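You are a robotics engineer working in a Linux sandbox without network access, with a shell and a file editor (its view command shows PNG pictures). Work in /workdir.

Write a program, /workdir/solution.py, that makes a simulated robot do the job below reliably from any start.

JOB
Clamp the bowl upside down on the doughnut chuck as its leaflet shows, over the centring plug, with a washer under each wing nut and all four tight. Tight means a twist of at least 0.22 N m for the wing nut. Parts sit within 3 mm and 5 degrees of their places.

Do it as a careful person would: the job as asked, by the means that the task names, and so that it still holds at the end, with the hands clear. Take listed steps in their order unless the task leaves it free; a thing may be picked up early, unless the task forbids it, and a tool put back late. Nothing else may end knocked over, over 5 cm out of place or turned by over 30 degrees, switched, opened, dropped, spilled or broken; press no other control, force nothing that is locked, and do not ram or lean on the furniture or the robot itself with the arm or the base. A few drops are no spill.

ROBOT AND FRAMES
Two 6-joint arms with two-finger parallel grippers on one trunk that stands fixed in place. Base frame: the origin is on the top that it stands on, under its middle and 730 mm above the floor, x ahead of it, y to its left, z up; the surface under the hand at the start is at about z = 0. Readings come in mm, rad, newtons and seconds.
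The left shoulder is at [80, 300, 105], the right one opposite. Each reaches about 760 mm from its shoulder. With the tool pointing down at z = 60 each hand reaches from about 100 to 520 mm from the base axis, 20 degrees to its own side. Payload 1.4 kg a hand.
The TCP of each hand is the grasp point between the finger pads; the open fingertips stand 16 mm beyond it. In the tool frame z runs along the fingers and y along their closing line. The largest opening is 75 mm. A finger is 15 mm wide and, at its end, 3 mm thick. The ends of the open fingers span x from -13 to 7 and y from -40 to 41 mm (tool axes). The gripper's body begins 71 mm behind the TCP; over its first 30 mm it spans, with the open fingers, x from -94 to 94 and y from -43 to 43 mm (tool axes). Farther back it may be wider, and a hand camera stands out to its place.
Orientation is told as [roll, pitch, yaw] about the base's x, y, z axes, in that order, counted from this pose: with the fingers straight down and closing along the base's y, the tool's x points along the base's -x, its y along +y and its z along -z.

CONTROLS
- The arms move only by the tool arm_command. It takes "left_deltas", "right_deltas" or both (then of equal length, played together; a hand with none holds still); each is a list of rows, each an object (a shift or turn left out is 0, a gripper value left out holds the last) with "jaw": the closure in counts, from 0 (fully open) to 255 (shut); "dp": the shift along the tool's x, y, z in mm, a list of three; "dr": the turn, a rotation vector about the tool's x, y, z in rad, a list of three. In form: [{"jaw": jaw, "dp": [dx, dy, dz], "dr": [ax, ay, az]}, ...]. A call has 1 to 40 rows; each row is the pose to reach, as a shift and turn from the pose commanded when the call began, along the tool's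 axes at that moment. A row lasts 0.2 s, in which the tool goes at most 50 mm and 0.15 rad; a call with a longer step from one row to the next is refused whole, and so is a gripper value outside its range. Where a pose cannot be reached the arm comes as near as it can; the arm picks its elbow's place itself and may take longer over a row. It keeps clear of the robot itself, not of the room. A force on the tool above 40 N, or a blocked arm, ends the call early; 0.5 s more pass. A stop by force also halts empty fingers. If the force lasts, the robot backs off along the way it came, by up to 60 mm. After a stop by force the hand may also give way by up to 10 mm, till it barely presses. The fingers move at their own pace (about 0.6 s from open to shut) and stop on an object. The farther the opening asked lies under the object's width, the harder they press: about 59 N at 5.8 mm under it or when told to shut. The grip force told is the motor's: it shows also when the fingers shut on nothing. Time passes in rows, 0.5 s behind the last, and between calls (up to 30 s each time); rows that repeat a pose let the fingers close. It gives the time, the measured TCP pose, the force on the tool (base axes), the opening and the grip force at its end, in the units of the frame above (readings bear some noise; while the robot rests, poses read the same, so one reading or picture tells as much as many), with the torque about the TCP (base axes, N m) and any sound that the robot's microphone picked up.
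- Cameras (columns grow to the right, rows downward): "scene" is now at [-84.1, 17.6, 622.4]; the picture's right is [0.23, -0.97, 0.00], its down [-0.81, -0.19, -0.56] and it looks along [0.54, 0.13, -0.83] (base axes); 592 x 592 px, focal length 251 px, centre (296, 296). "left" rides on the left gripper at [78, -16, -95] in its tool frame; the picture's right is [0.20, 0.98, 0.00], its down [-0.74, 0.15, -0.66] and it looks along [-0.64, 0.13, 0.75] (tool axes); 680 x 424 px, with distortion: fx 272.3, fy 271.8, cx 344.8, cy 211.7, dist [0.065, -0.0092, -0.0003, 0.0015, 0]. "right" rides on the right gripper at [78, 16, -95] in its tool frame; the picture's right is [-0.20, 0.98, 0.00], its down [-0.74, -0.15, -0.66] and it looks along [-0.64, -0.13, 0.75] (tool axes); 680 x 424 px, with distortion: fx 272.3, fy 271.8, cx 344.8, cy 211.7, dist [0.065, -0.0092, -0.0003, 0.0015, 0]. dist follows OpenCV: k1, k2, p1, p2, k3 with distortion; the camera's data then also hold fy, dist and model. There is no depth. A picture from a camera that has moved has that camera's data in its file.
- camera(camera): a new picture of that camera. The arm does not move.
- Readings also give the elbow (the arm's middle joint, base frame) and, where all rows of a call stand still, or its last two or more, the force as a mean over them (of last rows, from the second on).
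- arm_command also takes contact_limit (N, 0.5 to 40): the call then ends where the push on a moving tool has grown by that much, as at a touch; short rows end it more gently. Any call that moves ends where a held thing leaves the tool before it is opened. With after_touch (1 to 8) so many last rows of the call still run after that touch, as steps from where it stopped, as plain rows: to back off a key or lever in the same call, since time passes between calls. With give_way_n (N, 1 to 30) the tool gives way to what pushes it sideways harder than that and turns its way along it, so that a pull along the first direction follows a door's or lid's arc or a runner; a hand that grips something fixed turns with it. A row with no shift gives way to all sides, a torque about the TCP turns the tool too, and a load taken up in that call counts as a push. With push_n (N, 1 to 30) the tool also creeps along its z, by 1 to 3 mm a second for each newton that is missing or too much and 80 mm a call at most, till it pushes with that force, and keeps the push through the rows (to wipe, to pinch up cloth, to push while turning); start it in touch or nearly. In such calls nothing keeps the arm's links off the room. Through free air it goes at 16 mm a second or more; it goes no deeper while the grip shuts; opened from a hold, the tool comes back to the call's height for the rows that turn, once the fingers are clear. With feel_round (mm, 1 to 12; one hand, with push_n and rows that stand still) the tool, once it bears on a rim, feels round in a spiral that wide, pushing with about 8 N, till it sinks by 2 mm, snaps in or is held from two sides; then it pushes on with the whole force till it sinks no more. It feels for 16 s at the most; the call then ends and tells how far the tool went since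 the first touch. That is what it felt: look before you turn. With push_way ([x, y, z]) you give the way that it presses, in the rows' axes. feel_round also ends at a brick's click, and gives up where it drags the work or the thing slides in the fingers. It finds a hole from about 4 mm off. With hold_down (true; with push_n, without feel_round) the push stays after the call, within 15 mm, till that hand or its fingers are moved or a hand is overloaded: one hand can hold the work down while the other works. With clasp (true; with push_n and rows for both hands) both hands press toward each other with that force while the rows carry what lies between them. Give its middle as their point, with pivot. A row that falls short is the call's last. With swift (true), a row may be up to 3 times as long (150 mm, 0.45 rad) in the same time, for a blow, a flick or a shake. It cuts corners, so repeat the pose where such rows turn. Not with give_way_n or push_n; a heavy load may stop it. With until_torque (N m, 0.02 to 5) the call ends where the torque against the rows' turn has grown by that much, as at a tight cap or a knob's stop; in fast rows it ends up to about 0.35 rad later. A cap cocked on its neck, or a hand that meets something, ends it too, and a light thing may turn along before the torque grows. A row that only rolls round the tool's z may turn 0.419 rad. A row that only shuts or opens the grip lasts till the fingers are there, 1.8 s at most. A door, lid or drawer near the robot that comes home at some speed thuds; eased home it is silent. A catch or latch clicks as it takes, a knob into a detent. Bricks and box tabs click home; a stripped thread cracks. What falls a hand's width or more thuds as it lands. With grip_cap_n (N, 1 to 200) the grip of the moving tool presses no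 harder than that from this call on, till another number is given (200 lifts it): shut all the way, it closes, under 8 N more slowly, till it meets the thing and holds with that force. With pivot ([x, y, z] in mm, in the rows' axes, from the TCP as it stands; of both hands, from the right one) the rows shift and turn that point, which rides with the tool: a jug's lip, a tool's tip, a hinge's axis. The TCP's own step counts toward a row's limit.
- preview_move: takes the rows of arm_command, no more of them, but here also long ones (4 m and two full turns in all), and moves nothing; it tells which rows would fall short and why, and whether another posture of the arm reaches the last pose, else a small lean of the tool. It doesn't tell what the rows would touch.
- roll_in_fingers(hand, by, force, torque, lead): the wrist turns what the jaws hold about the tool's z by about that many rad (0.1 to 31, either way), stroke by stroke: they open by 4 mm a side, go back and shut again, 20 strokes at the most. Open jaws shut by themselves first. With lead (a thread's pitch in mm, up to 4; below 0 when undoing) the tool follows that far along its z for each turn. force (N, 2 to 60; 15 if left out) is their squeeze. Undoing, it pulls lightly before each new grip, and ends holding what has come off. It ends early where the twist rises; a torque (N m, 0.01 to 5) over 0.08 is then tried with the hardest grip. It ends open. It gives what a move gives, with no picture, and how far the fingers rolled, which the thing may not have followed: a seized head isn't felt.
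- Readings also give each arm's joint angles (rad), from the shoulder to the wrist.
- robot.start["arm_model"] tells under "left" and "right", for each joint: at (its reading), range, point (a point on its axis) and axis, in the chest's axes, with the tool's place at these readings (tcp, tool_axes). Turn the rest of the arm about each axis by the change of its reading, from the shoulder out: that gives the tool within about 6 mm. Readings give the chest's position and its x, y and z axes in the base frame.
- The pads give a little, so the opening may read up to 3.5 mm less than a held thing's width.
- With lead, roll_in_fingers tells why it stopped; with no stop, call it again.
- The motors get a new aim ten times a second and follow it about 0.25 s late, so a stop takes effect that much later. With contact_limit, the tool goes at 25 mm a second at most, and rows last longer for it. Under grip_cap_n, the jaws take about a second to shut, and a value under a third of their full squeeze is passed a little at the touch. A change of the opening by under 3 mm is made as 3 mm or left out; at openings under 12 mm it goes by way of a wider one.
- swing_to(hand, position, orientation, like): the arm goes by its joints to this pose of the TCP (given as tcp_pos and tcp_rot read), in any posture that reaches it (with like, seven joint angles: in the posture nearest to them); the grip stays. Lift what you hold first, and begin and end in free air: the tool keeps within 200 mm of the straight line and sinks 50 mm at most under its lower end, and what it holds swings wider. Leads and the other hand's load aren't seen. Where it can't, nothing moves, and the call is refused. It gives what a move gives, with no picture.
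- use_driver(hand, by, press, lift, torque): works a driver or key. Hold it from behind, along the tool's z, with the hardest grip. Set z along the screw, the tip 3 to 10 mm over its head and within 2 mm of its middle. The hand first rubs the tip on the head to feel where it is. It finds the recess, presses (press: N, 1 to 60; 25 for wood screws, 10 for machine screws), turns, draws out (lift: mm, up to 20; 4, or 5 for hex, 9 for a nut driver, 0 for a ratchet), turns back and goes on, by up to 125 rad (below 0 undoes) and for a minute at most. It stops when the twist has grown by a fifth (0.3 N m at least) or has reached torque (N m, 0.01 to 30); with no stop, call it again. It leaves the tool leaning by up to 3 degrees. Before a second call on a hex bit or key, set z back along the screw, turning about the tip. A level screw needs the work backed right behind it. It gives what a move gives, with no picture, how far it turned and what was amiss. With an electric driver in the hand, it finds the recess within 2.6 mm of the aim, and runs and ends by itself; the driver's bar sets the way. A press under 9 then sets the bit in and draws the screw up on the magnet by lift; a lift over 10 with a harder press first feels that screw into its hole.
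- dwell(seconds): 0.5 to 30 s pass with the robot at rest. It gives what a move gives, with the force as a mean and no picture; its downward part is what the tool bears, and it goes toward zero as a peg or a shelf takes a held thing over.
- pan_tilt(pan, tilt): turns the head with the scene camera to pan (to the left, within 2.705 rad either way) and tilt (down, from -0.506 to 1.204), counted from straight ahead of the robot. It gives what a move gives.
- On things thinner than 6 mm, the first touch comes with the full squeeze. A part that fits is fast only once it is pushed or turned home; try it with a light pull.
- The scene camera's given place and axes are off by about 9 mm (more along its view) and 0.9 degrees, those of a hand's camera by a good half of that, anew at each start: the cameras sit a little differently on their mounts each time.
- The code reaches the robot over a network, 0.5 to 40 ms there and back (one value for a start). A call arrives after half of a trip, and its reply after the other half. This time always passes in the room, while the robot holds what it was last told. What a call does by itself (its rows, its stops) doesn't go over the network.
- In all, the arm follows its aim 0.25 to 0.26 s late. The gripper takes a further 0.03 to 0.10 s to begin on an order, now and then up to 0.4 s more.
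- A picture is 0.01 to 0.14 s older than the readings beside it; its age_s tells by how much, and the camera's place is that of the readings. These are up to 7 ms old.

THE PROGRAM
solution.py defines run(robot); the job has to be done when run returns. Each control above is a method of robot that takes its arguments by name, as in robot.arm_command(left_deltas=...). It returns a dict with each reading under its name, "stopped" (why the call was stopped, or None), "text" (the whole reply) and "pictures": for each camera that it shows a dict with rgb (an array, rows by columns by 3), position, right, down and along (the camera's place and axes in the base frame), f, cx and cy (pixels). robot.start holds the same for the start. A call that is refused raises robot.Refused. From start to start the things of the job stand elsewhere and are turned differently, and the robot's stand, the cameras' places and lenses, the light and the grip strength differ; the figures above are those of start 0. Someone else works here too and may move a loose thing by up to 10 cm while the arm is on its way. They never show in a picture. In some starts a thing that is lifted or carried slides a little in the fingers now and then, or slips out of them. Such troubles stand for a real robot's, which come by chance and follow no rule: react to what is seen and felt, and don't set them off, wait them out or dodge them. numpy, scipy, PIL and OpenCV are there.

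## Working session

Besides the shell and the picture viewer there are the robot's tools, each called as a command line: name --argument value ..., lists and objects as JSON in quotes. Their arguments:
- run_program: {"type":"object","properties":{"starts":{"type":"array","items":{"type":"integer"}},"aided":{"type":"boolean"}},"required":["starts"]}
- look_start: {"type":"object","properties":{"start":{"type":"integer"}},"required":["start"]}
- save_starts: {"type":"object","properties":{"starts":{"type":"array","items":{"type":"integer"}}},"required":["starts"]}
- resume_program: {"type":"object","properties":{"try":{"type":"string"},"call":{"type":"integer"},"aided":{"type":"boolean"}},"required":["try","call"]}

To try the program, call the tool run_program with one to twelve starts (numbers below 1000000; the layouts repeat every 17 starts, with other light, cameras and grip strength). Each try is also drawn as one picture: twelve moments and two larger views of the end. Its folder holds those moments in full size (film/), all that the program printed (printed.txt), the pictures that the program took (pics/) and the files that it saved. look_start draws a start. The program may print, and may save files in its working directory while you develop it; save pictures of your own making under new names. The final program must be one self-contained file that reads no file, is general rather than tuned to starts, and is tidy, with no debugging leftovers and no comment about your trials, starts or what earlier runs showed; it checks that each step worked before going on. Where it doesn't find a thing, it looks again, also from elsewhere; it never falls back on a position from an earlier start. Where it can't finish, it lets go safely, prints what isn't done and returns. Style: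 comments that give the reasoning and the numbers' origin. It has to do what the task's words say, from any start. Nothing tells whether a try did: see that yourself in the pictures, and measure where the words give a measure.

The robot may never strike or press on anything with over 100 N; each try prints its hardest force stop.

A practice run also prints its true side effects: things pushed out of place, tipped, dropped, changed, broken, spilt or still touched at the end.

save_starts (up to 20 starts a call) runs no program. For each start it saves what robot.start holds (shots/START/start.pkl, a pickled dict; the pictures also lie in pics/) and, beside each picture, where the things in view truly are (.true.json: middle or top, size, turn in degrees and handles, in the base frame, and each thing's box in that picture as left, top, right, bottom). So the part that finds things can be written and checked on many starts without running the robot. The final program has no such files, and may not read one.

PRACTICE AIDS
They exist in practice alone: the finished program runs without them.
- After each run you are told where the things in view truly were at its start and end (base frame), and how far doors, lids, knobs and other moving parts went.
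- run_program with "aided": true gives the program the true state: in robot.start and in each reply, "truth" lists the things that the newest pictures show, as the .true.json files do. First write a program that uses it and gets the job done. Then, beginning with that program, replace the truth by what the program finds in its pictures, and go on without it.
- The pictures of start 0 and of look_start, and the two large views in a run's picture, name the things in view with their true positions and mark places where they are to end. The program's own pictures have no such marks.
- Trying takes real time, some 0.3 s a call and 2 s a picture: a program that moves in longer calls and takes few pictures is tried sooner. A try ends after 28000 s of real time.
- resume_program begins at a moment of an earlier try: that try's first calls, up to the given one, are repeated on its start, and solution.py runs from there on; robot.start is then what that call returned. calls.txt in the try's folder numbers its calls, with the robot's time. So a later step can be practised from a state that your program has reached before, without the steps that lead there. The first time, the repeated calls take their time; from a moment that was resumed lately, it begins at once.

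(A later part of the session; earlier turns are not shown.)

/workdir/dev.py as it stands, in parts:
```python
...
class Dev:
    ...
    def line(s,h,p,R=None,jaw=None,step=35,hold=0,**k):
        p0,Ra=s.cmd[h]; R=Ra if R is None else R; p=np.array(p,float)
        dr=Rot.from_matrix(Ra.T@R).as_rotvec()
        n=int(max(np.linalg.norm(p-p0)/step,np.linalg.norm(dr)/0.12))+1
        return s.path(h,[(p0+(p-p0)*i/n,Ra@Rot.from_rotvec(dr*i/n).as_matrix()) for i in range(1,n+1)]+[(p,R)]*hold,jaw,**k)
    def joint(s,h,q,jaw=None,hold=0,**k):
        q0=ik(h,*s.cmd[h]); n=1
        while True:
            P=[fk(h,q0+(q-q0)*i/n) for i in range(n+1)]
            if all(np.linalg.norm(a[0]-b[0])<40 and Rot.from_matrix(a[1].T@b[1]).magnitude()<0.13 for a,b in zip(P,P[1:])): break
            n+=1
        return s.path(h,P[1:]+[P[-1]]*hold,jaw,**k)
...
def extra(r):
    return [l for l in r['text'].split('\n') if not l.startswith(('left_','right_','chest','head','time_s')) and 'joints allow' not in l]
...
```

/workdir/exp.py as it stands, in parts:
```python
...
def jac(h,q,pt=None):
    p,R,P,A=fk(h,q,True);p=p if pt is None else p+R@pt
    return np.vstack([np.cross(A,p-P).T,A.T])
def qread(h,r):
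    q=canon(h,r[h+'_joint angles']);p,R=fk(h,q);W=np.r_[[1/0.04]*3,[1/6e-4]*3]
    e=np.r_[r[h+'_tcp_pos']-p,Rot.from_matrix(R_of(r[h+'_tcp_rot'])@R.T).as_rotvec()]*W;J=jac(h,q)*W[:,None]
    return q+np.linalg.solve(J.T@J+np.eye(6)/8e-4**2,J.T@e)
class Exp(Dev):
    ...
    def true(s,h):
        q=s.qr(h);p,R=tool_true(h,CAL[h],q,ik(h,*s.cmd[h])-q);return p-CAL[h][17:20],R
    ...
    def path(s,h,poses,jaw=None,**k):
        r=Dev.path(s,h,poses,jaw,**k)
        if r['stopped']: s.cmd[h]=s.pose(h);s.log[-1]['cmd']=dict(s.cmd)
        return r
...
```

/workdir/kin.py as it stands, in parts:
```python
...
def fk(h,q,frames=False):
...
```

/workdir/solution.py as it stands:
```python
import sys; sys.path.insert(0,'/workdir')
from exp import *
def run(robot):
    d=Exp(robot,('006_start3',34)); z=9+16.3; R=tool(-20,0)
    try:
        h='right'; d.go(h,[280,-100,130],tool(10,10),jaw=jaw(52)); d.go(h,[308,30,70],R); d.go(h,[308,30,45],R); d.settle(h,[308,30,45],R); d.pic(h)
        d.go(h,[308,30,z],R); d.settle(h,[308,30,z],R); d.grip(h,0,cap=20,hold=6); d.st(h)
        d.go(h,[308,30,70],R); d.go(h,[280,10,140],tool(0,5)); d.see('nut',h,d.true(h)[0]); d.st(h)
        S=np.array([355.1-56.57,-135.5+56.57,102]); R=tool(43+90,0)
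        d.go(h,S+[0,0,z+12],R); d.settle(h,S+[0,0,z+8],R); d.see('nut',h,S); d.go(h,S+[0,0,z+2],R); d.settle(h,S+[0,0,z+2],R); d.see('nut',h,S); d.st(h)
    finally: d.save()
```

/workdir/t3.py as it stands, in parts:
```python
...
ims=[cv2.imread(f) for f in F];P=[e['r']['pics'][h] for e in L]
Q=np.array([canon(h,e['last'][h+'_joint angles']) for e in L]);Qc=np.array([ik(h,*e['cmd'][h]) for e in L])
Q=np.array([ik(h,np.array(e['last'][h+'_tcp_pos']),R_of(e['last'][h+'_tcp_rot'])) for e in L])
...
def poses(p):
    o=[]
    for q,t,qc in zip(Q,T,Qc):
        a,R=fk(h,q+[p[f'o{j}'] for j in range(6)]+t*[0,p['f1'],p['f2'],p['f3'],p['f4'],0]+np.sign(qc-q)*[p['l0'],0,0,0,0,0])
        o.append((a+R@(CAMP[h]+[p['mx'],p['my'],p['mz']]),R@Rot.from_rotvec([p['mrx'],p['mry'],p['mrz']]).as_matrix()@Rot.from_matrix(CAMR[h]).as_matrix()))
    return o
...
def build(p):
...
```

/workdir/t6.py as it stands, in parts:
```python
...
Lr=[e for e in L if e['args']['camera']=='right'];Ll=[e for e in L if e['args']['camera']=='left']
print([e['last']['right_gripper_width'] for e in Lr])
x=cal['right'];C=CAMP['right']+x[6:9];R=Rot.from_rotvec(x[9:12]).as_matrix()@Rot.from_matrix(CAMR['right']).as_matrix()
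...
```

resume_program --try "006_start3" --call 34 --aided true

```text
start 3: the program ran to its end; ended at 88 s after 69 calls; force stops 1, the hardest at 46 N; side effects: none; picture: runs/008_start3/film.png
truly, at the start (base frame, mm): centring plug middle [198.0, -36.0, 13.0], turned -139.0 degrees; turned bowl middle [306.0, -425.0, 28.0], turned -10.0 degrees; plywood clamp ring middle [603.0, 261.0, 17.0], turned -151.0 degrees; steel washer middle [314.0, 321.0, 19.0], turned -95.0 degrees; steel washer middle [310.0, 265.0, 19.0], turned -95.0 degrees; steel washer middle [305.0, 210.0, 19.0], turned -95.0 degrees; steel washer middle [300.0, 154.0, 19.0], turned -95.0 degrees; wing nut middle [217.0, 177.0, 6.0], turned 155.0 degrees; wing nut middle [503.0, 81.0, 6.0], turned -175.0 degrees; wing nut middle [356.0, 335.0, 14.0], turned 65.0 degrees; wing nut middle [394.0, 245.0, 10.0], turned -97.0 degrees; long peg board middle [331.0, 235.0, 11.0], turned -95.0 degrees; chuck leaflet middle [608.0, -266.0, 133.0], turned -91.0 degrees; ring rest middle [584.0, 328.0, 8.0], turned -121.0 degrees; turned spindle middle [413.0, -700.0, 21.0], turned -90.0 degrees; acorn finial middle [267.0, -686.0, 13.0], turned -90.0 degrees
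truly, at the end (base frame, mm): centring plug middle [198.0, -36.0, 13.0], turned -139.0 degrees; turned bowl middle [306.0, -425.0, 28.0], turned -10.0 degrees; plywood clamp ring middle [603.0, 261.0, 17.0], turned -151.0 degrees; steel washer middle [314.0, 321.0, 19.0], turned -95.0 degrees; steel washer middle [310.0, 265.0, 19.0], turned -95.0 degrees; steel washer middle [305.0, 210.0, 19.0], turned -95.0 degrees; steel washer middle [300.0, 154.0, 19.0], turned -95.0 degrees; wing nut middle [217.0, 177.0, 6.0], turned 155.0 degrees; wing nut middle [503.0, 81.0, 6.0], turned -175.0 degrees; wing nut middle [356.0, 335.0, 14.0], turned 65.0 degrees; wing nut middle [308.0, 30.0, 10.0], turned -110.0 degrees; long peg board middle [331.0, 235.0, 11.0], turned -95.0 degrees; ring rest middle [584.0, 328.0, 8.0], turned -121.0 degrees; chuck leaflet middle [608.0, -266.0, 133.0], turned -91.0 degrees
settle [171.5 171.5 171.6 171.6 171.6 171.6 171.6 171.6 171.9 172.1 172.7 172.6 172.4 172.4 172.4]
settle [177.1 177.5 177.3 176.9 176.8 176.8 176.4 176.6 176.4 176.8 177.1 177.  176.8 177.1 176.7]
grip 0 14.7 17.0 []
68  [288.21 -68.87  91.8 ] [-18.85  -4.27 -15.06] F [5.1, -13.2, 29.7] M [-0.02, -0.31, -0.05] w 14.7 []
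!! stopped in row 2 (right hand): the force on the tool passed its limit at 46 N (the readings are from after the stop); the commanded pose is now the measured one ['stops so far: 1, the hardest at 46 N', 'stopped in row 2 (right hand): the force on the tool passed its limit at 46 N (the readings are from after the stop); the commanded pose is now the measured one']
!! None ['right hand out of reach, approached as far as the arm can: row 1 (row 1: joint 4 at its end (1 is at the shoulder); short by 25.0 mm and 0.105 rad)', 'stops so far: 1, the hardest at 46 N']
    nut []
71  [289.3  -75.02  94.92] [-19.04  -4.65 -13.07] F [4.1, 3.5, 4.2] M [0.17, 0.0, 0.09] w 14.3 ['right hand out of reach, approached as far as the arm can: row 1 (row 1: joint 4 at its end (1 is at the shoulder); short by 25.0 mm and 0.105 rad)', 'stops so far: 1, the hardest at 46 N']
!! None ['right hand out of reach, approached as far as the arm can: row 1 (row 1: joint 4 at its end (1 is at the shoulder); short by 9.0 mm and 0.122 rad)', 'stops so far: 1, the hardest at 46 N']
!! None ['right hand out of reach, approached as far as the arm can: row 1 (row 1: joint 4 at its end (1 is at the shoulder); short by 29.0 mm and 0.105 rad)', 'stops so far: 1, the hardest at 46 N']
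settle [46.  46.  46.  46.  46.  46.1 46.1 46.1 46.1 46.1 46.1 46.1 46.1 46.1 46.1]
    nut []
!! None ['right hand out of reach, approached as far as the arm can: row 1 (row 1: joint 4 at its end (1 is at the shoulder); short by 31.0 mm and 0.122 rad)', 'stops so far: 1, the hardest at 46 N']
!! None ['right hand out of reach, approached as far as the arm can: row 1 (row 1: joint 4 at its end (1 is at the shoulder); short by 31.0 mm and 0.105 rad)', 'stops so far: 1, the hardest at 46 N']
settle [41.  41.  41.  41.  41.  41.  41.  40.9 41.  41.  41.  41.  41.  41.  40.9]
    nut []
103  [289.19 -75.03  94.93] [-18.85  -4.65 -13.34] F [2.7, 1.4, 4.1] M [0.16, 0.02, 0.11] w 14.3 ['stops so far: 1, the hardest at 46 N']
```

View /workdir/runs/008_start3/film.png

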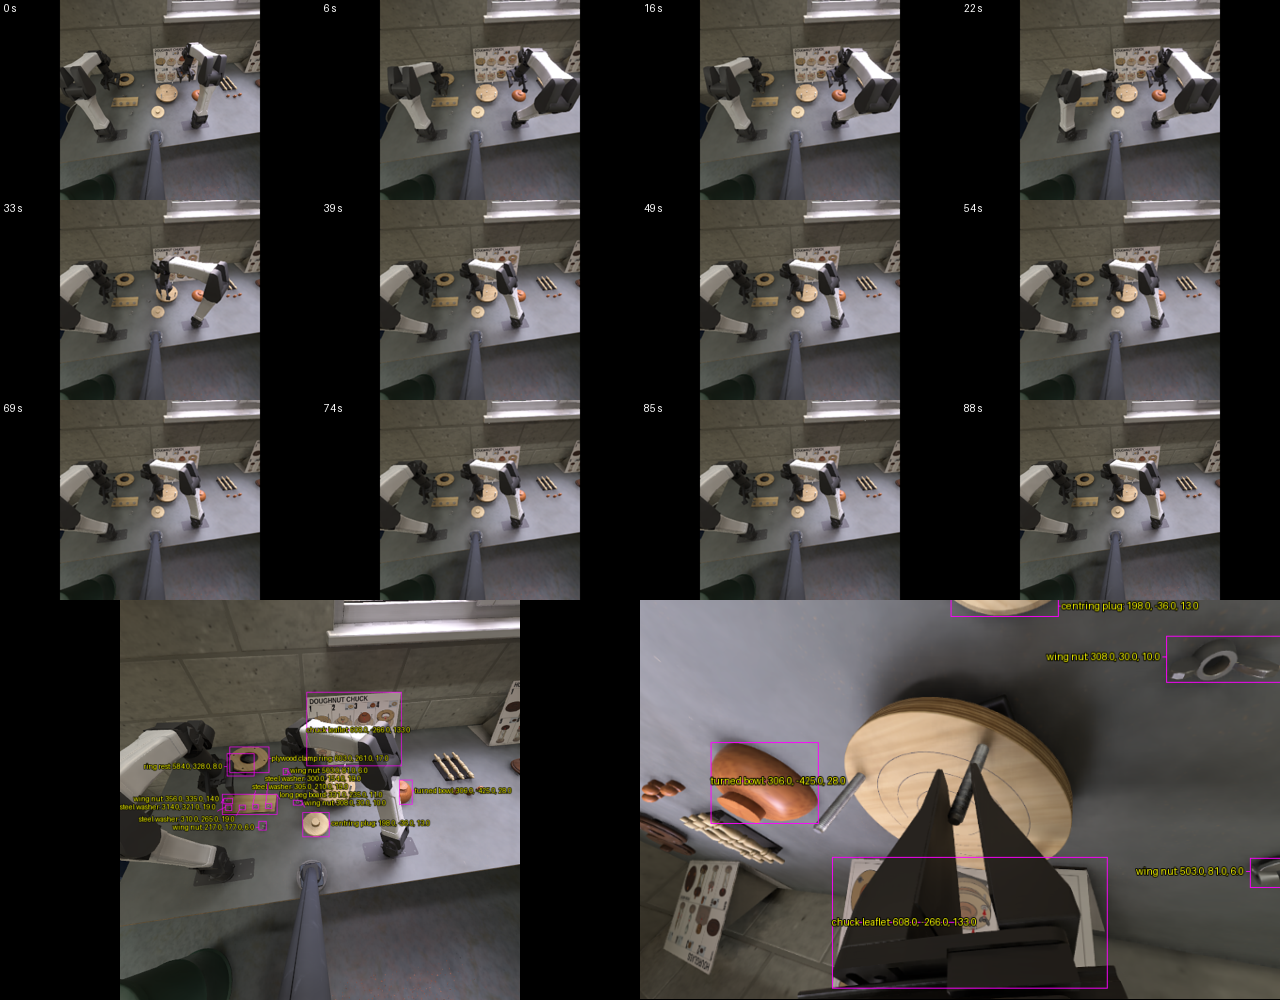

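```bash
cd /workdir && cat runs/008_start3/calls.txt | sed -n 30,45p; python3 - <<'E'
from exp import *
L=pickle.load(open('runs/008_start3/log.pkl','rb'))
for e in L[33:40]:
    print(e['n'],e['name'],e['cmd']['right'][0],e['last']['right_tcp_pos'],e['last']['right_tcp_rot'],e['last']['right_wrist_force'],extra(e['r']))
E
```

```text
30 25.2 s arm_command
31 27.6 s arm_command
32 28.8 s arm_command
33 28.9 s camera
34 31.2 s arm_command
35 33.4 s arm_command
36 34.9 s arm_command
37 35.6 s arm_command
38 36.4 s arm_command
39 37.1 s arm_command
40 37.9 s arm_command
41 38.6 s arm_command
42 39.3 s arm_command
43 40.1 s arm_command
44 40.8 s arm_command
45 41.5 s arm_command
34 arm_command [ 300. -330.  160.] [299.4, -330.1, 159.5] [-0.003, -0.25, -0.007] [1.2, -0.5, -0.3] []
35 arm_command [283.79 -99.4  130.54] [284.7, -101.4, 128.3] [-0.004, -0.166, 0.094] [1.2, 0.9, 0.8] []
36 arm_command [311.15  29.94  70.91] [300.6, -52.7, 98.4] [-0.281, -0.066, -0.37] [0.7, -14.4, 11.4] []
37 arm_command [310.15  28.86  42.49] [297.9, -53.3, 90.6] [-0.281, -0.059, -0.374] [6.9, -9.2, 23.6] []
38 arm_command [307.63  30.57  52.13] [297.2, -53.2, 90.6] [-0.29, -0.054, -0.368] [2.1, -14.0, 15.7] []
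39 arm_command [307.07  31.46  52.66] [297.1, -53.2, 90.6] [-0.292, -0.054, -0.367] [1.8, -14.6, 15.4] []
40 arm_command [306.5   32.54  51.97] [297.0, -53.2, 90.5] [-0.295, -0.054, -0.363] [2.1, -15.2, 15.4] []
```

```bash
cd /workdir && cat > layouts.py <<'E'
import json,glob,numpy as np,cv2
CH={0:(632,59),1:(303,-287),2:(281,-181),3:(355,-135),4:(306,-401),5:(198,-388),6:(340,-131),7:(360,-146),8:(364,-128),9:(348,-131),10:(370,-127),11:(297,-363),12:(336,-126),13:(477,-284),14:(300,-378),15:(610,48),16:(300,-382)}
def things(s):
    T=[]
    for f in sorted(glob.glob(f'/workdir/shots/{s}/pics/*.true.json')):
        for t in json.load(open(f))['things']:
            if not any(u['name']==t['name'] and u['centre']==t['centre'] for u in T): T.append(t)
    return T
if __name__=='__main__':
    ims=[];k=0.235
    for s in range(17):
        im=np.full((270,370,3),255,np.uint8);P=lambda x,y:(int(170-y*k),int(240-x*k))
        for b in (300,-300):
            cv2.circle(im,P(60,b),int(50*k),(0,0,0),-1);cv2.circle(im,P(60,b),int(410*k),(220,220,220),1);cv2.circle(im,P(60,b),int(640*k),(220,220,220),1)
        cv2.circle(im,P(0,0),int(50*k),(0,0,0),1);cv2.circle(im,P(*CH[s]),int(95*k),(0,0,255),2)
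        for t in things(s):
            x,y,z=t['centre'];n=t['name'];a=np.radians(t['yaw']);R=np.array([[np.cos(a),-np.sin(a)],[np.sin(a),np.cos(a)]])
            col={'centring plug':(0,180,180),'turned bowl':(0,100,255),'plywood clamp ring':(0,130,0),'steel washer':(255,0,0),'wing nut':(255,0,255)}.get(n,(120,120,120))
            if n in('centring plug','turned bowl','plywood clamp ring','steel washer'): cv2.circle(im,P(x,y),int(t['size'][0]/2*k),col,1)
            else:
                sz=t['size'][:2] if 'spindle' not in n else (18,177)
                cv2.polylines(im,[np.array([P(*(R@np.array([i*sz[0],j*sz[1]])/2+[x,y])) for i,j in((1,1),(1,-1),(-1,-1),(-1,1))])],True,col,1)
                if n=='wing nut': cv2.putText(im,str(t['tilt']) if t['tilt']!=96 else '',P(x,y-20),0,0.3,col,1)
        cv2.putText(im,str(s),(3,14),0,0.5,(0,0,0),1);cv2.rectangle(im,(0,0),(369,269),(0,0,0),1);ims.append(im)
    ims+=[ims[0]*0+255]*3
    cv2.imwrite('view/layouts.png',np.vstack([np.hstack(ims[i:i+4]) for i in range(0,20,4)]))
E
python3 layouts.py
```

```text
(no output)
```

View /workdir/view/layouts.png

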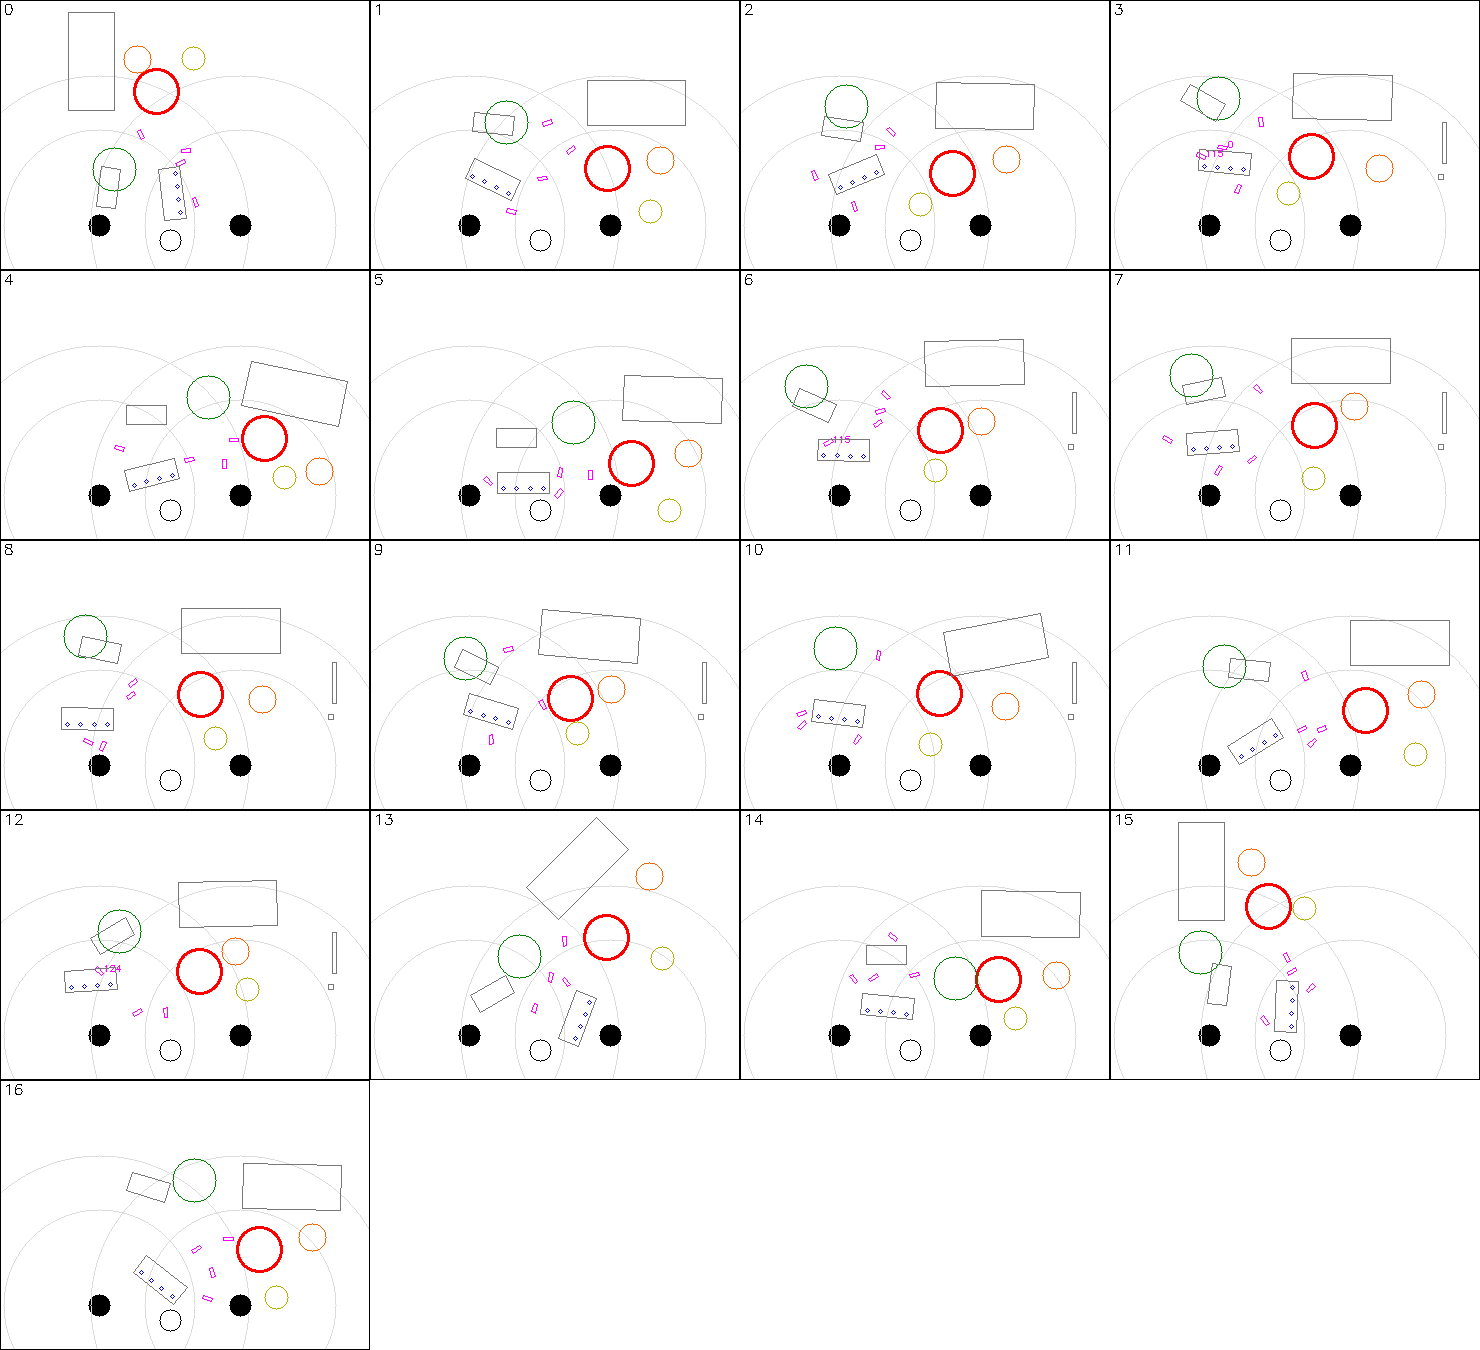

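```bash
cd /workdir && python3 - <<'E'
from exp import *
for run,rng in (('008_start3',range(35,68)),('007_start3',range(1,116))):
    L=pickle.load(open(f'runs/{run}/log.pkl','rb'));h='right';X=[];Y=[]
    for i in rng:
        e=L[i];r=e['last'];q=qread(h,r);c=ik(h,*e['cmd'][h])
        t=jac(h,q).T@np.r_[np.array(r[h+'_wrist_force'])*1e-3,r[h+'_moment']]
        X.append(c-q);Y.append(-t)
    X=np.array(X);Y=np.array(Y)
    for j in range(6):
        k=np.polyfit(X[:,j],Y[:,j],1);print(j,k,np.std(Y[:,j]-np.polyval(k,X[:,j])).round(3),X[:,j].mean().round(3),Y[:,j].mean().round(3),X[:,j].std().round(3))
E
```

```text
0 [58.3   0.86] 0.27 0.05 3.79 0.007
1 [78.02 -0.12] 0.677 0.09 6.884 0.023
2 [61.65  0.54] 0.709 0.03 2.418 0.022
3 [ 4.9  -1.69] 0.462 -0.319 -3.256 0.025
4 [5.75 0.92] 0.141 0.194 2.039 0.017
5 [ 6.62 -0.24] 0.086 -0.077 -0.751 0.005
0 [22.34  0.  ] 0.18 0.0 0.003 0.004
1 [-25.52  -0.04] 0.207 -0.002 0.012 0.007
2 [87.19  0.12] 0.551 0.0 0.136 0.007
3 [-66.08   0.03] 0.418 -0.001 0.107 0.005
4 [16.54  0.02] 0.09 -0.001 0.004 0.006
5 [-1.03 -0.  ] 0.042 0.0 -0.002 0.005
```

```bash
mkdir -p /workdir/src && cd /workdir
cat > src/a_base.py <<'E'
"""Clamp a bowl on a doughnut chuck: plug, bowl, ring, four washers, four wing nuts.

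Lengths are in mm, angles in rad, forces in N; a pose is a 4x4 matrix in the robot's base frame.
"""
import itertools

import cv2
import numpy as np
from scipy.spatial import ConvexHull
from scipy.spatial.transform import Rotation

DEG = np.pi / 180
X, Y, Z = 0, 1, 2
UP = np.array([0.0, 0.0, 1.0])


class Setback(Exception):
    """A step did not work out; it can be tried again after a fresh look."""


# ---------------------------------------------------------------- poses

def unit(v):
    return v / np.maximum(np.linalg.norm(v, axis=-1, keepdims=True), 1e-12)


def wrap(angle, period=2 * np.pi):
    return (angle + period / 2) % period - period / 2


def rot(axis, angle):
    """Turn about a coordinate axis; an array of angles gives an array of poses."""
    i, j = (axis + 1) % 3, (axis + 2) % 3
    T = np.zeros(np.shape(angle) + (4, 4))
    T[..., axis, axis] = T[..., 3, 3] = 1
    T[..., i, i] = T[..., j, j] = np.cos(angle)
    T[..., j, i] = np.sin(angle)
    T[..., i, j] = -T[..., j, i]
    return T


def shift(x=0.0, y=0.0, z=0.0):
    T = np.zeros(np.broadcast(x, y, z).shape + (4, 4)) + np.eye(4)
    T[..., 0, 3], T[..., 1, 3], T[..., 2, 3] = x, y, z
    return T


def nudge(step):
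    """Pose of a step [shift, rotation vector]."""
    step = np.asarray(step, float)
    T = shift(step[..., 0], step[..., 1], step[..., 2])
    T[..., :3, :3] = Rotation.from_rotvec(step[..., 3:].reshape(-1, 3)).as_matrix().reshape(T[..., :3, :3].shape)
    return T


def step_of(T):
    """Inverse of nudge."""
    turn = Rotation.from_matrix(T[..., :3, :3].reshape(-1, 3, 3)).as_rotvec()
    return np.concatenate([T[..., :3, 3], turn.reshape(T[..., :3, 3].shape)], axis=-1)


def inv(T):
    return np.linalg.inv(T)


def place(T):
    return T[..., :3, 3]


def apply(T, points):
    return np.asarray(points, float) @ np.swapaxes(T[..., :3, :3], -1, -2) + T[..., None, :3, 3]


def heading(v):
    return np.arctan2(v[..., 1], v[..., 0])


def tilt_of(T):
    return np.arccos(np.clip(T[..., 2, 2], -1, 1))


def level(T):
    """The upright pose with the same place and heading."""
    return shift(*place(T)) @ rot(Z, heading(T[:3, X]))


def between(A, B, count):
    """Poses on the straight way from A (left out) to B."""
    step = step_of(inv(A) @ B)
    return A @ nudge(np.linspace(0, 1, count + 1)[1:, None] * step)


def pointing(yaw, lean=0.0, side=0.0):
    """Tool axes: fingers down, then leaning outward along the yaw, and sideways."""
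    return rot(Z, yaw) @ rot(Y, -np.asarray(lean)) @ rot(X, side) @ rot(Y, np.pi)


# ---------------------------------------------------------------- kinematics

# Link offsets, joint axes and ranges as robot.start["arm_model"] gives them, with all six
# angles counted the same way on both arms.
LINKS = [((0, 0, 0), Z), ((20, 0, 0), Y), ((0, 0, 264), Y), ((-60, 0, 245), Y), ((0, 0, 74), X), ((0, 0, 0), Z)]
FLANGE_TO_TCP = shift(44, 0, 166.3)
SHOULDER = {"left": shift(60, 300, 105), "right": shift(60, -300, 105)}
UPPER_ARM, FOREARM, ELBOW_BEND = 264.0, np.hypot(60, 245), np.arctan2(60, 245)
# The first joint is kept to the half in front; the elbow is kept off the stretched arm.
LOWEST = np.array([-2.5, -1.536, ELBOW_BEND + 0.12, -1.536, -1.536, -2.059])
HIGHEST = np.array([2.5, 2.059, 3.054, 1.536, 1.536, 2.059])


def frames(side, q):
    """Poses of the six links and, last, of the TCP; q may be an array of postures."""
    T, out = SHOULDER[side], []
    for j, (offset, axis) in enumerate(LINKS):
        T = T @ shift(*offset) @ rot(axis, q[..., j])
        out.append(T)
    return np.stack(out + [T @ FLANGE_TO_TCP], axis=-3)


def forward(side, q):
    return frames(side, q)[..., 6, :, :]


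def inverse(side, T):
    """Joint angles for tool poses, elbow up; NaN beyond reach."""
    W = inv(SHOULDER[side]) @ T @ inv(FLANGE_TO_TCP)
    q0 = heading(place(W))
    W = rot(Z, -q0) @ W
    pitch = np.arctan2(W[..., 0, 2], W[..., 2, 2]) % (2 * np.pi)
    q4 = -np.arcsin(np.clip(W[..., 1, 2], -1, 1))
    q5 = np.arctan2(W[..., 1, 0], W[..., 1, 1])
    r = W[..., 0, 3] - 20 - 74 * np.sin(pitch)
    z = W[..., 2, 3] - 74 * np.cos(pitch)
    cosine = (r * r + z * z - UPPER_ARM ** 2 - FOREARM ** 2) / (2 * UPPER_ARM * FOREARM)
    bend = np.arccos(np.where(np.abs(cosine) <= 1, cosine, np.nan))
    q1 = np.arctan2(r, z) - np.arctan2(FOREARM * np.sin(bend), UPPER_ARM + FOREARM * np.cos(bend))
    q2 = bend + ELBOW_BEND
    return np.stack([q0, q1, q2, pitch - q1 - q2, q4, q5], axis=-1)


def joint_axes(F):
    return np.stack([F[..., j, :3, axis] for j, (_, axis) in enumerate(LINKS)], axis=-2)


def jacobian(side, q, point=(0, 0, 0)):
    """Motion [shift, turn] of a point that rides with the tool, per joint."""
    F = frames(side, q)
    axes = joint_axes(F)
    return np.vstack([np.cross(axes, apply(F[6], [point]) - place(F[:6])).T, axes.T])


def room_left(q):
    """How far the nearest joint is from its end; negative beyond reach."""
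    return np.nan_to_num(np.minimum(q - LOWEST, HIGHEST - q).min(axis=-1), nan=-1.0)


# Rough link masses (kg) with their link and centre. They only shape the sag; its size is fitted.
MASSES = [(1.2, 1, (0, 0, 132)), (1.0, 2, (-30, 0, 122)), (0.4, 3, (0, 0, 37)), (0.35, 4, (0, 0, 15)),
          (0.7, 5, (4, 0, 76))]


def weight_torque(side, q):
    """What the arm's own weight asks of each joint, in N m."""
    F = frames(side, q)
    axes, torque = joint_axes(F), np.zeros(np.shape(q))
    for mass, link, centre in MASSES:
        lever = apply(F[..., link, :, :], [centre]) - place(F[..., :link + 1, :, :])
        torque[..., :link + 1] += (axes[..., :link + 1, :] * np.cross(lever, -9.81e-3 * mass * UP)).sum(-1)
    return torque
E
cat > src/c_space.py <<'E'


# ---------------------------------------------------------------- room to move

def block(T, low, high, rounded=False):
    """An obstacle: the box between two corners in the frame T, or the upright cylinder in it."""
    low, high = np.array(low, float), np.array(high, float)
    return inv(T @ shift(*(low + high) / 2)), (high - low) / 2, rounded


def post(T, radius, bottom, top):
    return block(T, (-radius, -radius, bottom), (radius, radius, top), True)


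def distance_to(obstacles, points):
    """Distance from each point to the nearest obstacle, negative inside."""
    nearest = np.full(points.shape[:-1], 1e3)
    for to_local, half, rounded in obstacles:
        p = points @ to_local[:3, :3].T + to_local[:3, 3]
        if rounded:
            out = np.stack([np.hypot(p[..., 0], p[..., 1]) - half[0], np.abs(p[..., 2]) - half[2]], axis=-1)
        else:
            out = np.abs(p) - half
        nearest = np.minimum(nearest, np.linalg.norm(np.maximum(out, 0), axis=-1) + np.minimum(out.max(-1), 0))
    return nearest


def beads(start, end, radius):
    """Overlapping balls [x, y, z, radius] along a line."""
    count = int(np.linalg.norm(np.subtract(end, start)) / max(1.2 * radius, 3.5)) + 2
    return np.c_[np.linspace(start, end, count), np.full(count, radius)]


# The hand as the cameras show it, in the tool's frame. A finger is a wedge: its straight edge
# faces the camera, its sloping edge runs back to the gripper's body, and it thickens on the way.
TIP = 16.3
FINGER_EDGE = 5.0
FINGER_SLOPE = [(-62, -94), (-46, -88), (-41, -66), (-31, -51), (-13, -33), (TIP, -5)]
FINGER_THICKNESS = [(-55, 26), (-51, 21), (0, 6), (TIP, 3)]
CAMERA_PLACE = {"left": (78, -16, -95), "right": (78, 16, -95)}


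def finger_balls():
    rows = []
    for z in (TIP - 1.6, 11, 6, 0, -8, -18, -30, -43, -56):
        r = np.interp(z, *np.transpose(FINGER_THICKNESS)) / 2
        rows.append(beads((FINGER_EDGE - r, r, z), (np.interp(z, *np.transpose(FINGER_SLOPE)) + r, r, z), r))
    return np.vstack(rows)


FINGER_BALLS = finger_balls()
LINK_BALLS = {1: beads((0, 0, 90), (0, 0, 264), 48), 2: beads((-60, 0, 20), (-60, 0, 245), 42),
              3: beads((0, 0, 37), (0, 0, 74), 42)}


def hand_balls(side, opening):
    finger = FINGER_BALLS + [0, opening / 2, 0, 0]
    camera = np.add(CAMERA_PLACE[side], (6, 0, -7))
    body = [beads((x, -46, -74), (x, 46, -74), 15) for x in (-80, -56, -32, -8)]
    return np.vstack([finger, finger * [1, -1, 1, 1], *body, beads((-44, 0, -105), (-44, 0, -140), 33),
                      beads((0, 0, -110), camera, 13), [[*camera, 20]]])


def arm_balls(side, q, opening, load=None):
    """Centres and radii of the balls that fill an arm, its hand and what it holds."""
    F = frames(side, q)
    tool = hand_balls(side, opening)
    groups = {**LINK_BALLS, 6: tool if load is None else np.vstack([tool, load])}
    return (np.concatenate([apply(F[..., link, :, :], balls[:, :3]) for link, balls in groups.items()], axis=-2),
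            np.concatenate([balls[:, 3] for balls in groups.values()]))


def connect(start, goal, free, rng):
    """Corners of a way through joint space: direct if it is free, else by two random trees."""
    def reach(a, b):
        way = np.linspace(a, b, int(np.abs(b - a).max() / 0.04) + 2)
        ok = free(way)
        return way[-1] if ok.all() else way[max(np.argmin(ok) - 2, 0)]

    def linked(a, b):
        return np.allclose(reach(a, b), b)

    if linked(start, goal):
        return [start, goal]
    trees = [[[start]], [[goal]]]
    for attempt in range(400):
        # Drawing the upper arm back lifts the hand, so the samples lean that way.
        target = start + rng.random() * (goal - start) + rng.normal(0, 0.15 + attempt / 300, 6) - [0, 0.25, 0.1, 0, 0, 0]
        target = np.clip(target, LOWEST + 0.1, HIGHEST - 0.1)
        ends = []
        for tree in (trees if attempt % 2 else trees[::-1]):
            branch = min(tree, key=lambda b: np.linalg.norm(b[-1] - target))
            ends.append(reach(branch[-1], target))
            tree.append(branch + [ends[-1]])
            target = ends[-1]
        if np.allclose(*ends):
            corners, way = trees[0][-1] + trees[1][-1][-2::-1], [start]
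            at = 0
            while at < len(corners) - 1:
                at = next((k for k in range(len(corners) - 1, at + 1, -1) if linked(corners[at], corners[k])), at + 1)
                way.append(corners[at])
            return way
    raise Setback("no free way for the arm")
E
python3 - <<'E'
import sys;sys.path.insert(0,'/workdir')
exec(open('/workdir/src/a_base.py').read()+open('/workdir/src/c_space.py').read())
import kin,t5
q=np.array([.3,.4,1.5,1.1,.2,.7]);s=np.array([1,1,1,1,-1,-1])
T=forward('left',q);p,R=kin.fk('left',q*s);print(np.abs(T[:3,3]-p).max(),np.abs(T[:3,:3]-R).max(),inverse('left',T))
print(weight_torque('left',q),t5.tau('left',q*s)*s)
print(arm_balls('left',q,40)[0].shape, pointing(0.3,0.2)[:3,2])
E
```

```text
5.684341886080802e-14 1.1102230246251565e-16 [0.3 0.4 1.5 1.1 0.2 0.7]
[ 0.    8.06  4.99  0.19 -0.1   0.  ] [ 0.    8.07  4.99  0.19 -0.1   0.  ]
(157, 3) [ 0.19  0.06 -0.98]
```

```bash
cd /workdir && cat > src/d_arm.py <<'E'


# ---------------------------------------------------------------- the arms

# The servos act like springs (N m per rad: torque read over distance from the command), and a
# joint comes to rest about DRAG short of its command.
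STIFFNESS = np.array([80.0, 80, 80, 10, 10, 10])
DRAG = np.array([3, 6, 7, 4.5, 4.5, 4.5]) * 1e-3
OPEN = 75.0

# What is fitted anew for each arm at each start: where it lies in the list, guess and spread.
OFFSETS, SAG, SLACK, BASE, MOUNT = slice(0, 6), slice(6, 10), 10, slice(11, 14), slice(14, 20)
ARM_GUESS = np.r_[np.zeros(6), 6e-4, 6e-4, 0.009, 0.014, -0.002, np.zeros(9)]
ARM_SPREAD = np.r_[np.full(6, 0.04), 5e-4, 5e-4, 0.004, 0.005, 0.001, 2, 2, 1.5, 2, 2, 4, np.full(3, 0.007)]


def joint_errors(side, errors, q, slack):
    """True joint angles less the read ones."""
    out = errors[..., OFFSETS] + np.zeros(np.shape(q))
    out[..., 1:5] += errors[..., SAG] * weight_torque(side, q)[..., 1:5]
    out[..., 0] += errors[..., SLACK] * slack
    return out


def true_tool(side, errors, q, slack):
    base = errors[..., BASE]
    return shift(base[..., 0], base[..., 1], base[..., 2]) @ forward(side, q + joint_errors(side, errors, q, slack))


class Arm:
    """One arm: its readings, its fitted errors, and moves in true coordinates."""

    def __init__(self, robot, side):
        self.robot, self.side = robot, side
        self.errors = ARM_GUESS.copy()
        self.slack = 0.0          # which side of its backlash the first joint lies on, -1 to 1
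        self.opening = OPEN       # as last asked for
        self.held = None          # the thing in the fingers ...
        self.hold = None          # ... and its pose in the tool's frame
        self.read(robot.start)
        self.aim = self.q.copy()  # the posture last commanded

    def read(self, reply):
        """Take in a reply. Angles read in steps of 0.1 degree, the TCP finer, so they are merged."""
        side = self.side
        a = np.array(reply[side + "_joint angles"], float)
        mirror = -1 if side == "left" else 1
        q = np.array([mirror * a[0], a[1], a[3], a[4], mirror * (a[5] - np.pi / 2), mirror * a[6]])
        told = shift(*reply[side + "_tcp_pos"])
        told[:3, :3] = Rotation.from_euler("xyz", reply[side + "_tcp_rot"]).as_matrix() @ np.diag([-1.0, 1, -1])
        weight = 1 / np.repeat([0.04, 6e-4], 3)
        J = jacobian(side, q) * weight[:, None]
        self.q = q + np.linalg.solve(J.T @ J + np.eye(6) / 8e-4 ** 2, J.T @ (gap(forward(side, q), told) * weight))
        self.width = reply[side + "_gripper_width"]
        self.squeeze = reply[side + "_finger_force"]

    @property
    def pose(self):
        return true_tool(self.side, self.errors, self.q, self.slack)

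    def posture(self, T):
        """The readings at which the tool is truly at T."""
        q = inverse(self.side, shift(*-self.errors[BASE]) @ T)
        return q - joint_errors(self.side, self.errors, q, 0)

    def true_joints(self, q):
        return q + joint_errors(self.side, self.errors, q, 0)

    def strain(self, q, force=(0, 0, 0), point=(0, 0, 0), torque=(0, 0, 0)):
        """How far the command must lead to carry the load and to exert a force and torque."""
        need = jacobian(self.side, q, point).T @ np.r_[np.multiply(force, 1e-3), torque]
        if self.held is not None:
            need += jacobian(self.side, q, place(self.hold))[Z] * 9.81e-3 * self.held.kind.mass
        return need / STIFFNESS

    def exerted(self, point=(0, 0, 0)):
        """Force and torque that the tool exerts at a point, from how far the joints trail."""
        torque = (self.aim - self.q - self.strain(self.q)) * STIFFNESS
        return np.linalg.solve(jacobian(self.side, self.q, point).T, torque) * np.repeat([1e3, 1], 3)

    def play(self, postures, opening=None, pace=1.0, **options):
        """Command postures one after the other, in as many rows and calls as the limits ask for."""
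        rows, at = [], self.aim
        for q in np.clip(postures, LOWEST + 0.005, HIGHEST - 0.005):
            for count in itertools.count(1):
                way = np.linspace(at, q, count + 1)
                T = forward(self.side, way)
                steps = np.linalg.norm(step_of(inv(T[:-1]) @ T[1:]).reshape(-1, 2, 3), axis=2)
                if (steps < np.multiply(pace, (46, 0.14))).all():
                    break
            rows.extend(way[1:])
            at = q
        for first in range(0, len(rows), 40):
            part = np.array(rows[first:first + 40])
            steps = step_of(inv(forward(self.side, self.aim)) @ forward(self.side, part))
            deltas = [{"dp": s[:3].tolist(), "dr": s[3:].tolist()} for s in steps]
            if opening is not None:
                deltas[0]["jaw"] = int(round(255 * (1 - opening / OPEN)))
                self.opening = opening
            before = self.q
            reply = self.robot.arm_command(**{self.side + "_deltas": deltas}, **options)
            self.read(reply)
            self.aim = part[-1]
            trail = self.q[0] - np.r_[before[0], part[:, 0]]
            far = trail[np.abs(trail) > 0.015]
            self.slack = np.sign(far[-1]) if far.size else np.clip(self.slack + trail[0] / 0.002, -1, 1)
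            if reply["stopped"] or "out of reach" in reply["text"]:
                self.aim = self.q.copy()
                raise Setback(f"the {self.side} arm stopped short ({reply['stopped'] or 'out of reach'})")

    def follow(self, postures, force=(0, 0, 0), point=(0, 0, 0), **options):
        """Go through postures, leading each joint by its drag and its load."""
        postures = np.atleast_2d(postures)
        if np.isnan(postures).any():
            raise Setback(f"out of the {self.side} arm's reach")
        aims, at = [], self.q
        for q in postures:
            aims.append(q + DRAG * np.clip((q - at) / 0.004, -1, 1) + self.strain(q, force, point))
            at = q
        self.play(aims, **options)

    def glide(self, T, stride=10.0, **options):
        """Go straight to T, so many mm a row."""
        step = step_of(inv(self.pose) @ T)
        count = int(max(np.linalg.norm(step[:3]) / stride, np.linalg.norm(step[3:]) / 0.12)) + 1
        self.follow(self.posture(between(self.pose, T, count)), **options)

    def settle(self, T, point=(0, 0, 0), within=0.6, height=1.2, angle=0.015, tries=12):
        """Bring a point of the tool to its place in T, in free air. Returns the miss in mm.

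        The joints stick and then slip by about 5 mrad, so small corrections cannot be shared out
        among all six. Each try moves only the set of joints that promises the smallest miss.
        """
        goal = forward(self.side, self.posture(T)) @ shift(*point)
        weight = 1 / np.array([within, within, height, angle, angle, angle])
        extra = np.zeros(6)
        for attempt in range(tries + 1):
            q = self.q
            miss = gap(shift(*-self.errors[BASE]) @ self.pose @ shift(*point), shift(*-self.errors[BASE]) @ T @ shift(*point)) * weight
            if attempt == tries or (np.linalg.norm(miss[:3]) < 1 and np.linalg.norm(miss[3:]) < 1.5):
                return np.linalg.norm(miss[:2]) * within
            J, options = jacobian(self.side, q, point) * weight[:, None], []
            for chosen in list(itertools.product((False, True), repeat=6))[1:]:
                move = np.linalg.lstsq(J * chosen, miss, rcond=None)[0]
                move = np.sign(move) * np.maximum(np.abs(move), 0.0035) * chosen
                options.append((np.sum((miss - J @ move) ** 2) + np.sum((0.0015 * J * chosen) ** 2), move))
            move = min(options, key=lambda o: o[0])[1]
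            extra = np.where(move * extra > 0, extra, 0)
            self.play([q + move + 0.8 * DRAG * np.sign(move) + extra + self.strain(q)])
            extra = np.where(np.abs(self.q - q) > 0.002, 0, extra + 0.002 * np.sign(move))

    def shut(self, force):
        """Close on what is between the fingers; a capped grip takes about a second."""
        self.play([self.aim] * 6, opening=0, grip_cap_n=force)
        return self.width

    def open(self, opening):
        self.held = None
        self.play([self.aim] * 2, opening=opening)
E
python3 - <<'E'
import re
s=open('/workdir/src/a_base.py').read()
s=s.replace('''def inv(T):''','''def gap(A, B):
    """Shift and turn that take A to B, along the base's axes."""
    return np.r_[B[:3, 3] - A[:3, 3], Rotation.from_matrix(B[:3, :3] @ A[:3, :3].T).as_rotvec()]


def inv(T):''')
open('/workdir/src/a_base.py','w').write(s)
s=open('/workdir/src/d_arm.py').read()
s=s.replace('''        goal = forward(self.side, self.posture(T)) @ shift(*point)
''','').replace("gap(shift(*-self.errors[BASE]) @ self.pose @ shift(*point), shift(*-self.errors[BASE]) @ T @ shift(*point))","gap(self.pose @ shift(*point), T @ shift(*point))")
open('/workdir/src/d_arm.py','w').write(s)
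E
cat > build.py <<'E'
import glob,sys
src=''.join(open(f).read() for f in sorted(glob.glob('/workdir/src/*.py')))
open('/workdir/lib.py','w').write(src)
if 'final' in sys.argv: open('/workdir/solution.py','w').write(src)
E
cat > exp.py <<'E'
# experiment harness on start 3 (truth + stored calibration)
from lib import *
import pickle,types,layouts
np.set_printoptions(precision=2,suppress=True,linewidth=170)
CAL=pickle.load(open('/workdir/cal3.pkl','rb'))
def extra(r): return [l for l in r['text'].split('\n') if not l.startswith(('left_','right_','chest','head','time_s','stops so')) and 'joints allow' not in l]
class Rec:
    def __init__(s,robot): s._r=robot;s.start=robot.start;s.n=0;s.last=robot.start;s.Refused=robot.Refused
    def __getattr__(s,name):
        if name.startswith('_'): raise AttributeError
        def f(**k):
            r=getattr(s._r,name)(**k);s.n+=1
            if 'left_tcp_pos' in r: s.last=r
            if name!='camera' and extra(r): print('  >',s.n,extra(r))
            return r
        return f
CH=shift(355.1,-135.5,46.7)
STUDS=[CH@rot(Z,np.pi/4+k*np.pi/2)@shift(80,0,55.3)@rot(Z,-np.pi/4-k*np.pi/2) for k in range(4)]
def P(T): return f'{place(T)} {np.degrees(Rotation.from_matrix((T@rot(Y,np.pi))[:3,:3]).as_euler("xyz"))}'
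class Exp:
    def __init__(s,robot,resume=None):
        s.rb=Rec(robot);s.L,s.R=Arm(s.rb,'left'),Arm(s.rb,'right');s.rng=np.random.default_rng(0);s.marks={}
        for a in (s.L,s.R):
            x=CAL[a.side];a.errors=np.r_[x[:4],-x[4:6],x[12:16],x[16],-x[17:20],x[6:12]]
        s.obs={'chuck':[post(CH,95,-47,0)]+[post(S,4,-56,0) for S in STUDS],'table':[block(shift(),(-500,-1500,-50),(1500,1500,0))],
          'mast':[post(shift(),55,0,700)],'leaf':[block(shift(608,-266),(-97,-210,0),(97,210,265))],'wall':[block(shift(),(720,-1500,0),(900,1500,900))],
          'bowl':[post(shift(306,-425),62,0,56)],'plug':[post(shift(198,-36),54,0,25)],'board':[block(shift(331,235),(-50,-115,0),(50,115,25))],'ring':[post(shift(603,261),95,0,36)]}
        if resume:
            m=pickle.load(open(f'/workdir/runs/{resume[0]}/marks.pkl','rb'));s.marks={k:v for k,v in m.items() if k<=resume[1]};s.rb.n=resume[1]
            for a,st in zip((s.L,s.R),m[resume[1]][:2]): a.__dict__.update(st)
            s.obs=m[resume[1]][2]
    def mark(s,tag=''):
        s.marks[s.rb.n]=[{k:v for k,v in a.__dict__.items() if k!='robot'} for a in (s.L,s.R)]+[dict(s.obs)];print('MARK',s.rb.n,tag);pickle.dump(s.marks,open('marks.pkl','wb'))
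    def travel(s,a,T,opening=None,load=None,skip=(),pace=1):
        obs=sum([v for k,v in s.obs.items() if k not in skip],[]);w=max(a.width,opening or 0)
        def clear(q):
            c,r=arm_balls(a.side,a.true_joints(q),w,load);return (distance_to(obs,c)-r).min(-1)
        g=a.posture(T);assert room_left(g)>0.01,('reach',g)
        m=min(20,clear(g)-1,clear(a.q)-1);assert m>0,('clear',clear(g),clear(a.q))
        way=connect(a.q,g,lambda q:clear(q)>m,s.rng);a.follow(way[1:],opening=opening,pace=pace)
    def st(s,a,tag='',pt=(0,0,0)): print(s.rb.n,tag,P(a.pose),'ex',a.exerted(pt),'w',a.width,a.squeeze)
    def see(s,name,cam,near=None,rad=60):
        r=s.rb.camera(camera=cam)
        T=[(t['centre'],t['yaw'],t['tilt']) for t in r.get('truth',[]) if name in t['name'] and (near is None or np.hypot(*(np.array(t['centre'])-near)[:2])<rad)]
        print('   ',s.rb.n,name,T);return T
def at(x,y,z,yaw,lean=0,side=0): return shift(x,y,z)@pointing(yaw*DEG,lean*DEG,side*DEG)
def mass(m): return types.SimpleNamespace(kind=types.SimpleNamespace(mass=m))
def up(h): return shift(0,0,h)
E
python3 build.py
cat > solution.py <<'E'
import sys; sys.path.insert(0,'/workdir')
from exp import *
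def run(robot):
    d=Exp(robot); L,R=d.L,d.R; z=9+16.3
    T=at(394,245,z,-7); d.travel(L,up(35)@T,52); print(L.settle(up(20)@T)); L.glide(T,4); print(L.settle(T)); print(L.shut(20)); L.glide(up(40)@T)
    T=at(310,30,z,-20); d.travel(L,up(30)@T); L.glide(T,4); L.open(52); L.glide(up(30)@T); n=d.see('nut','left',[310,30,0])[0]
    d.travel(L,at(300,280,130,0,10))
    T=at(*n[0][:2],z,n[1]+90); d.travel(R,up(30)@T,52); print(R.settle(up(20)@T)); R.glide(T,4); print(R.settle(T)); print(R.shut(20)); d.st(R); R.glide(up(30)@T); d.see('nut','right',[310,30,0]); d.st(R)
    S=STUDS[1]; T=S@at(0,0,z,43+90)
    d.travel(R,up(25)@T,load=np.array([[0,0,15,12]])); print(R.settle(up(12)@T)); R.glide(up(2)@T,3); print(R.settle(up(2)@T,(0,0,z))); d.see('nut','right',place(S)); d.st(R); print(place(S))
    d.mark('above stud')
E
```

```text
(no output)
```

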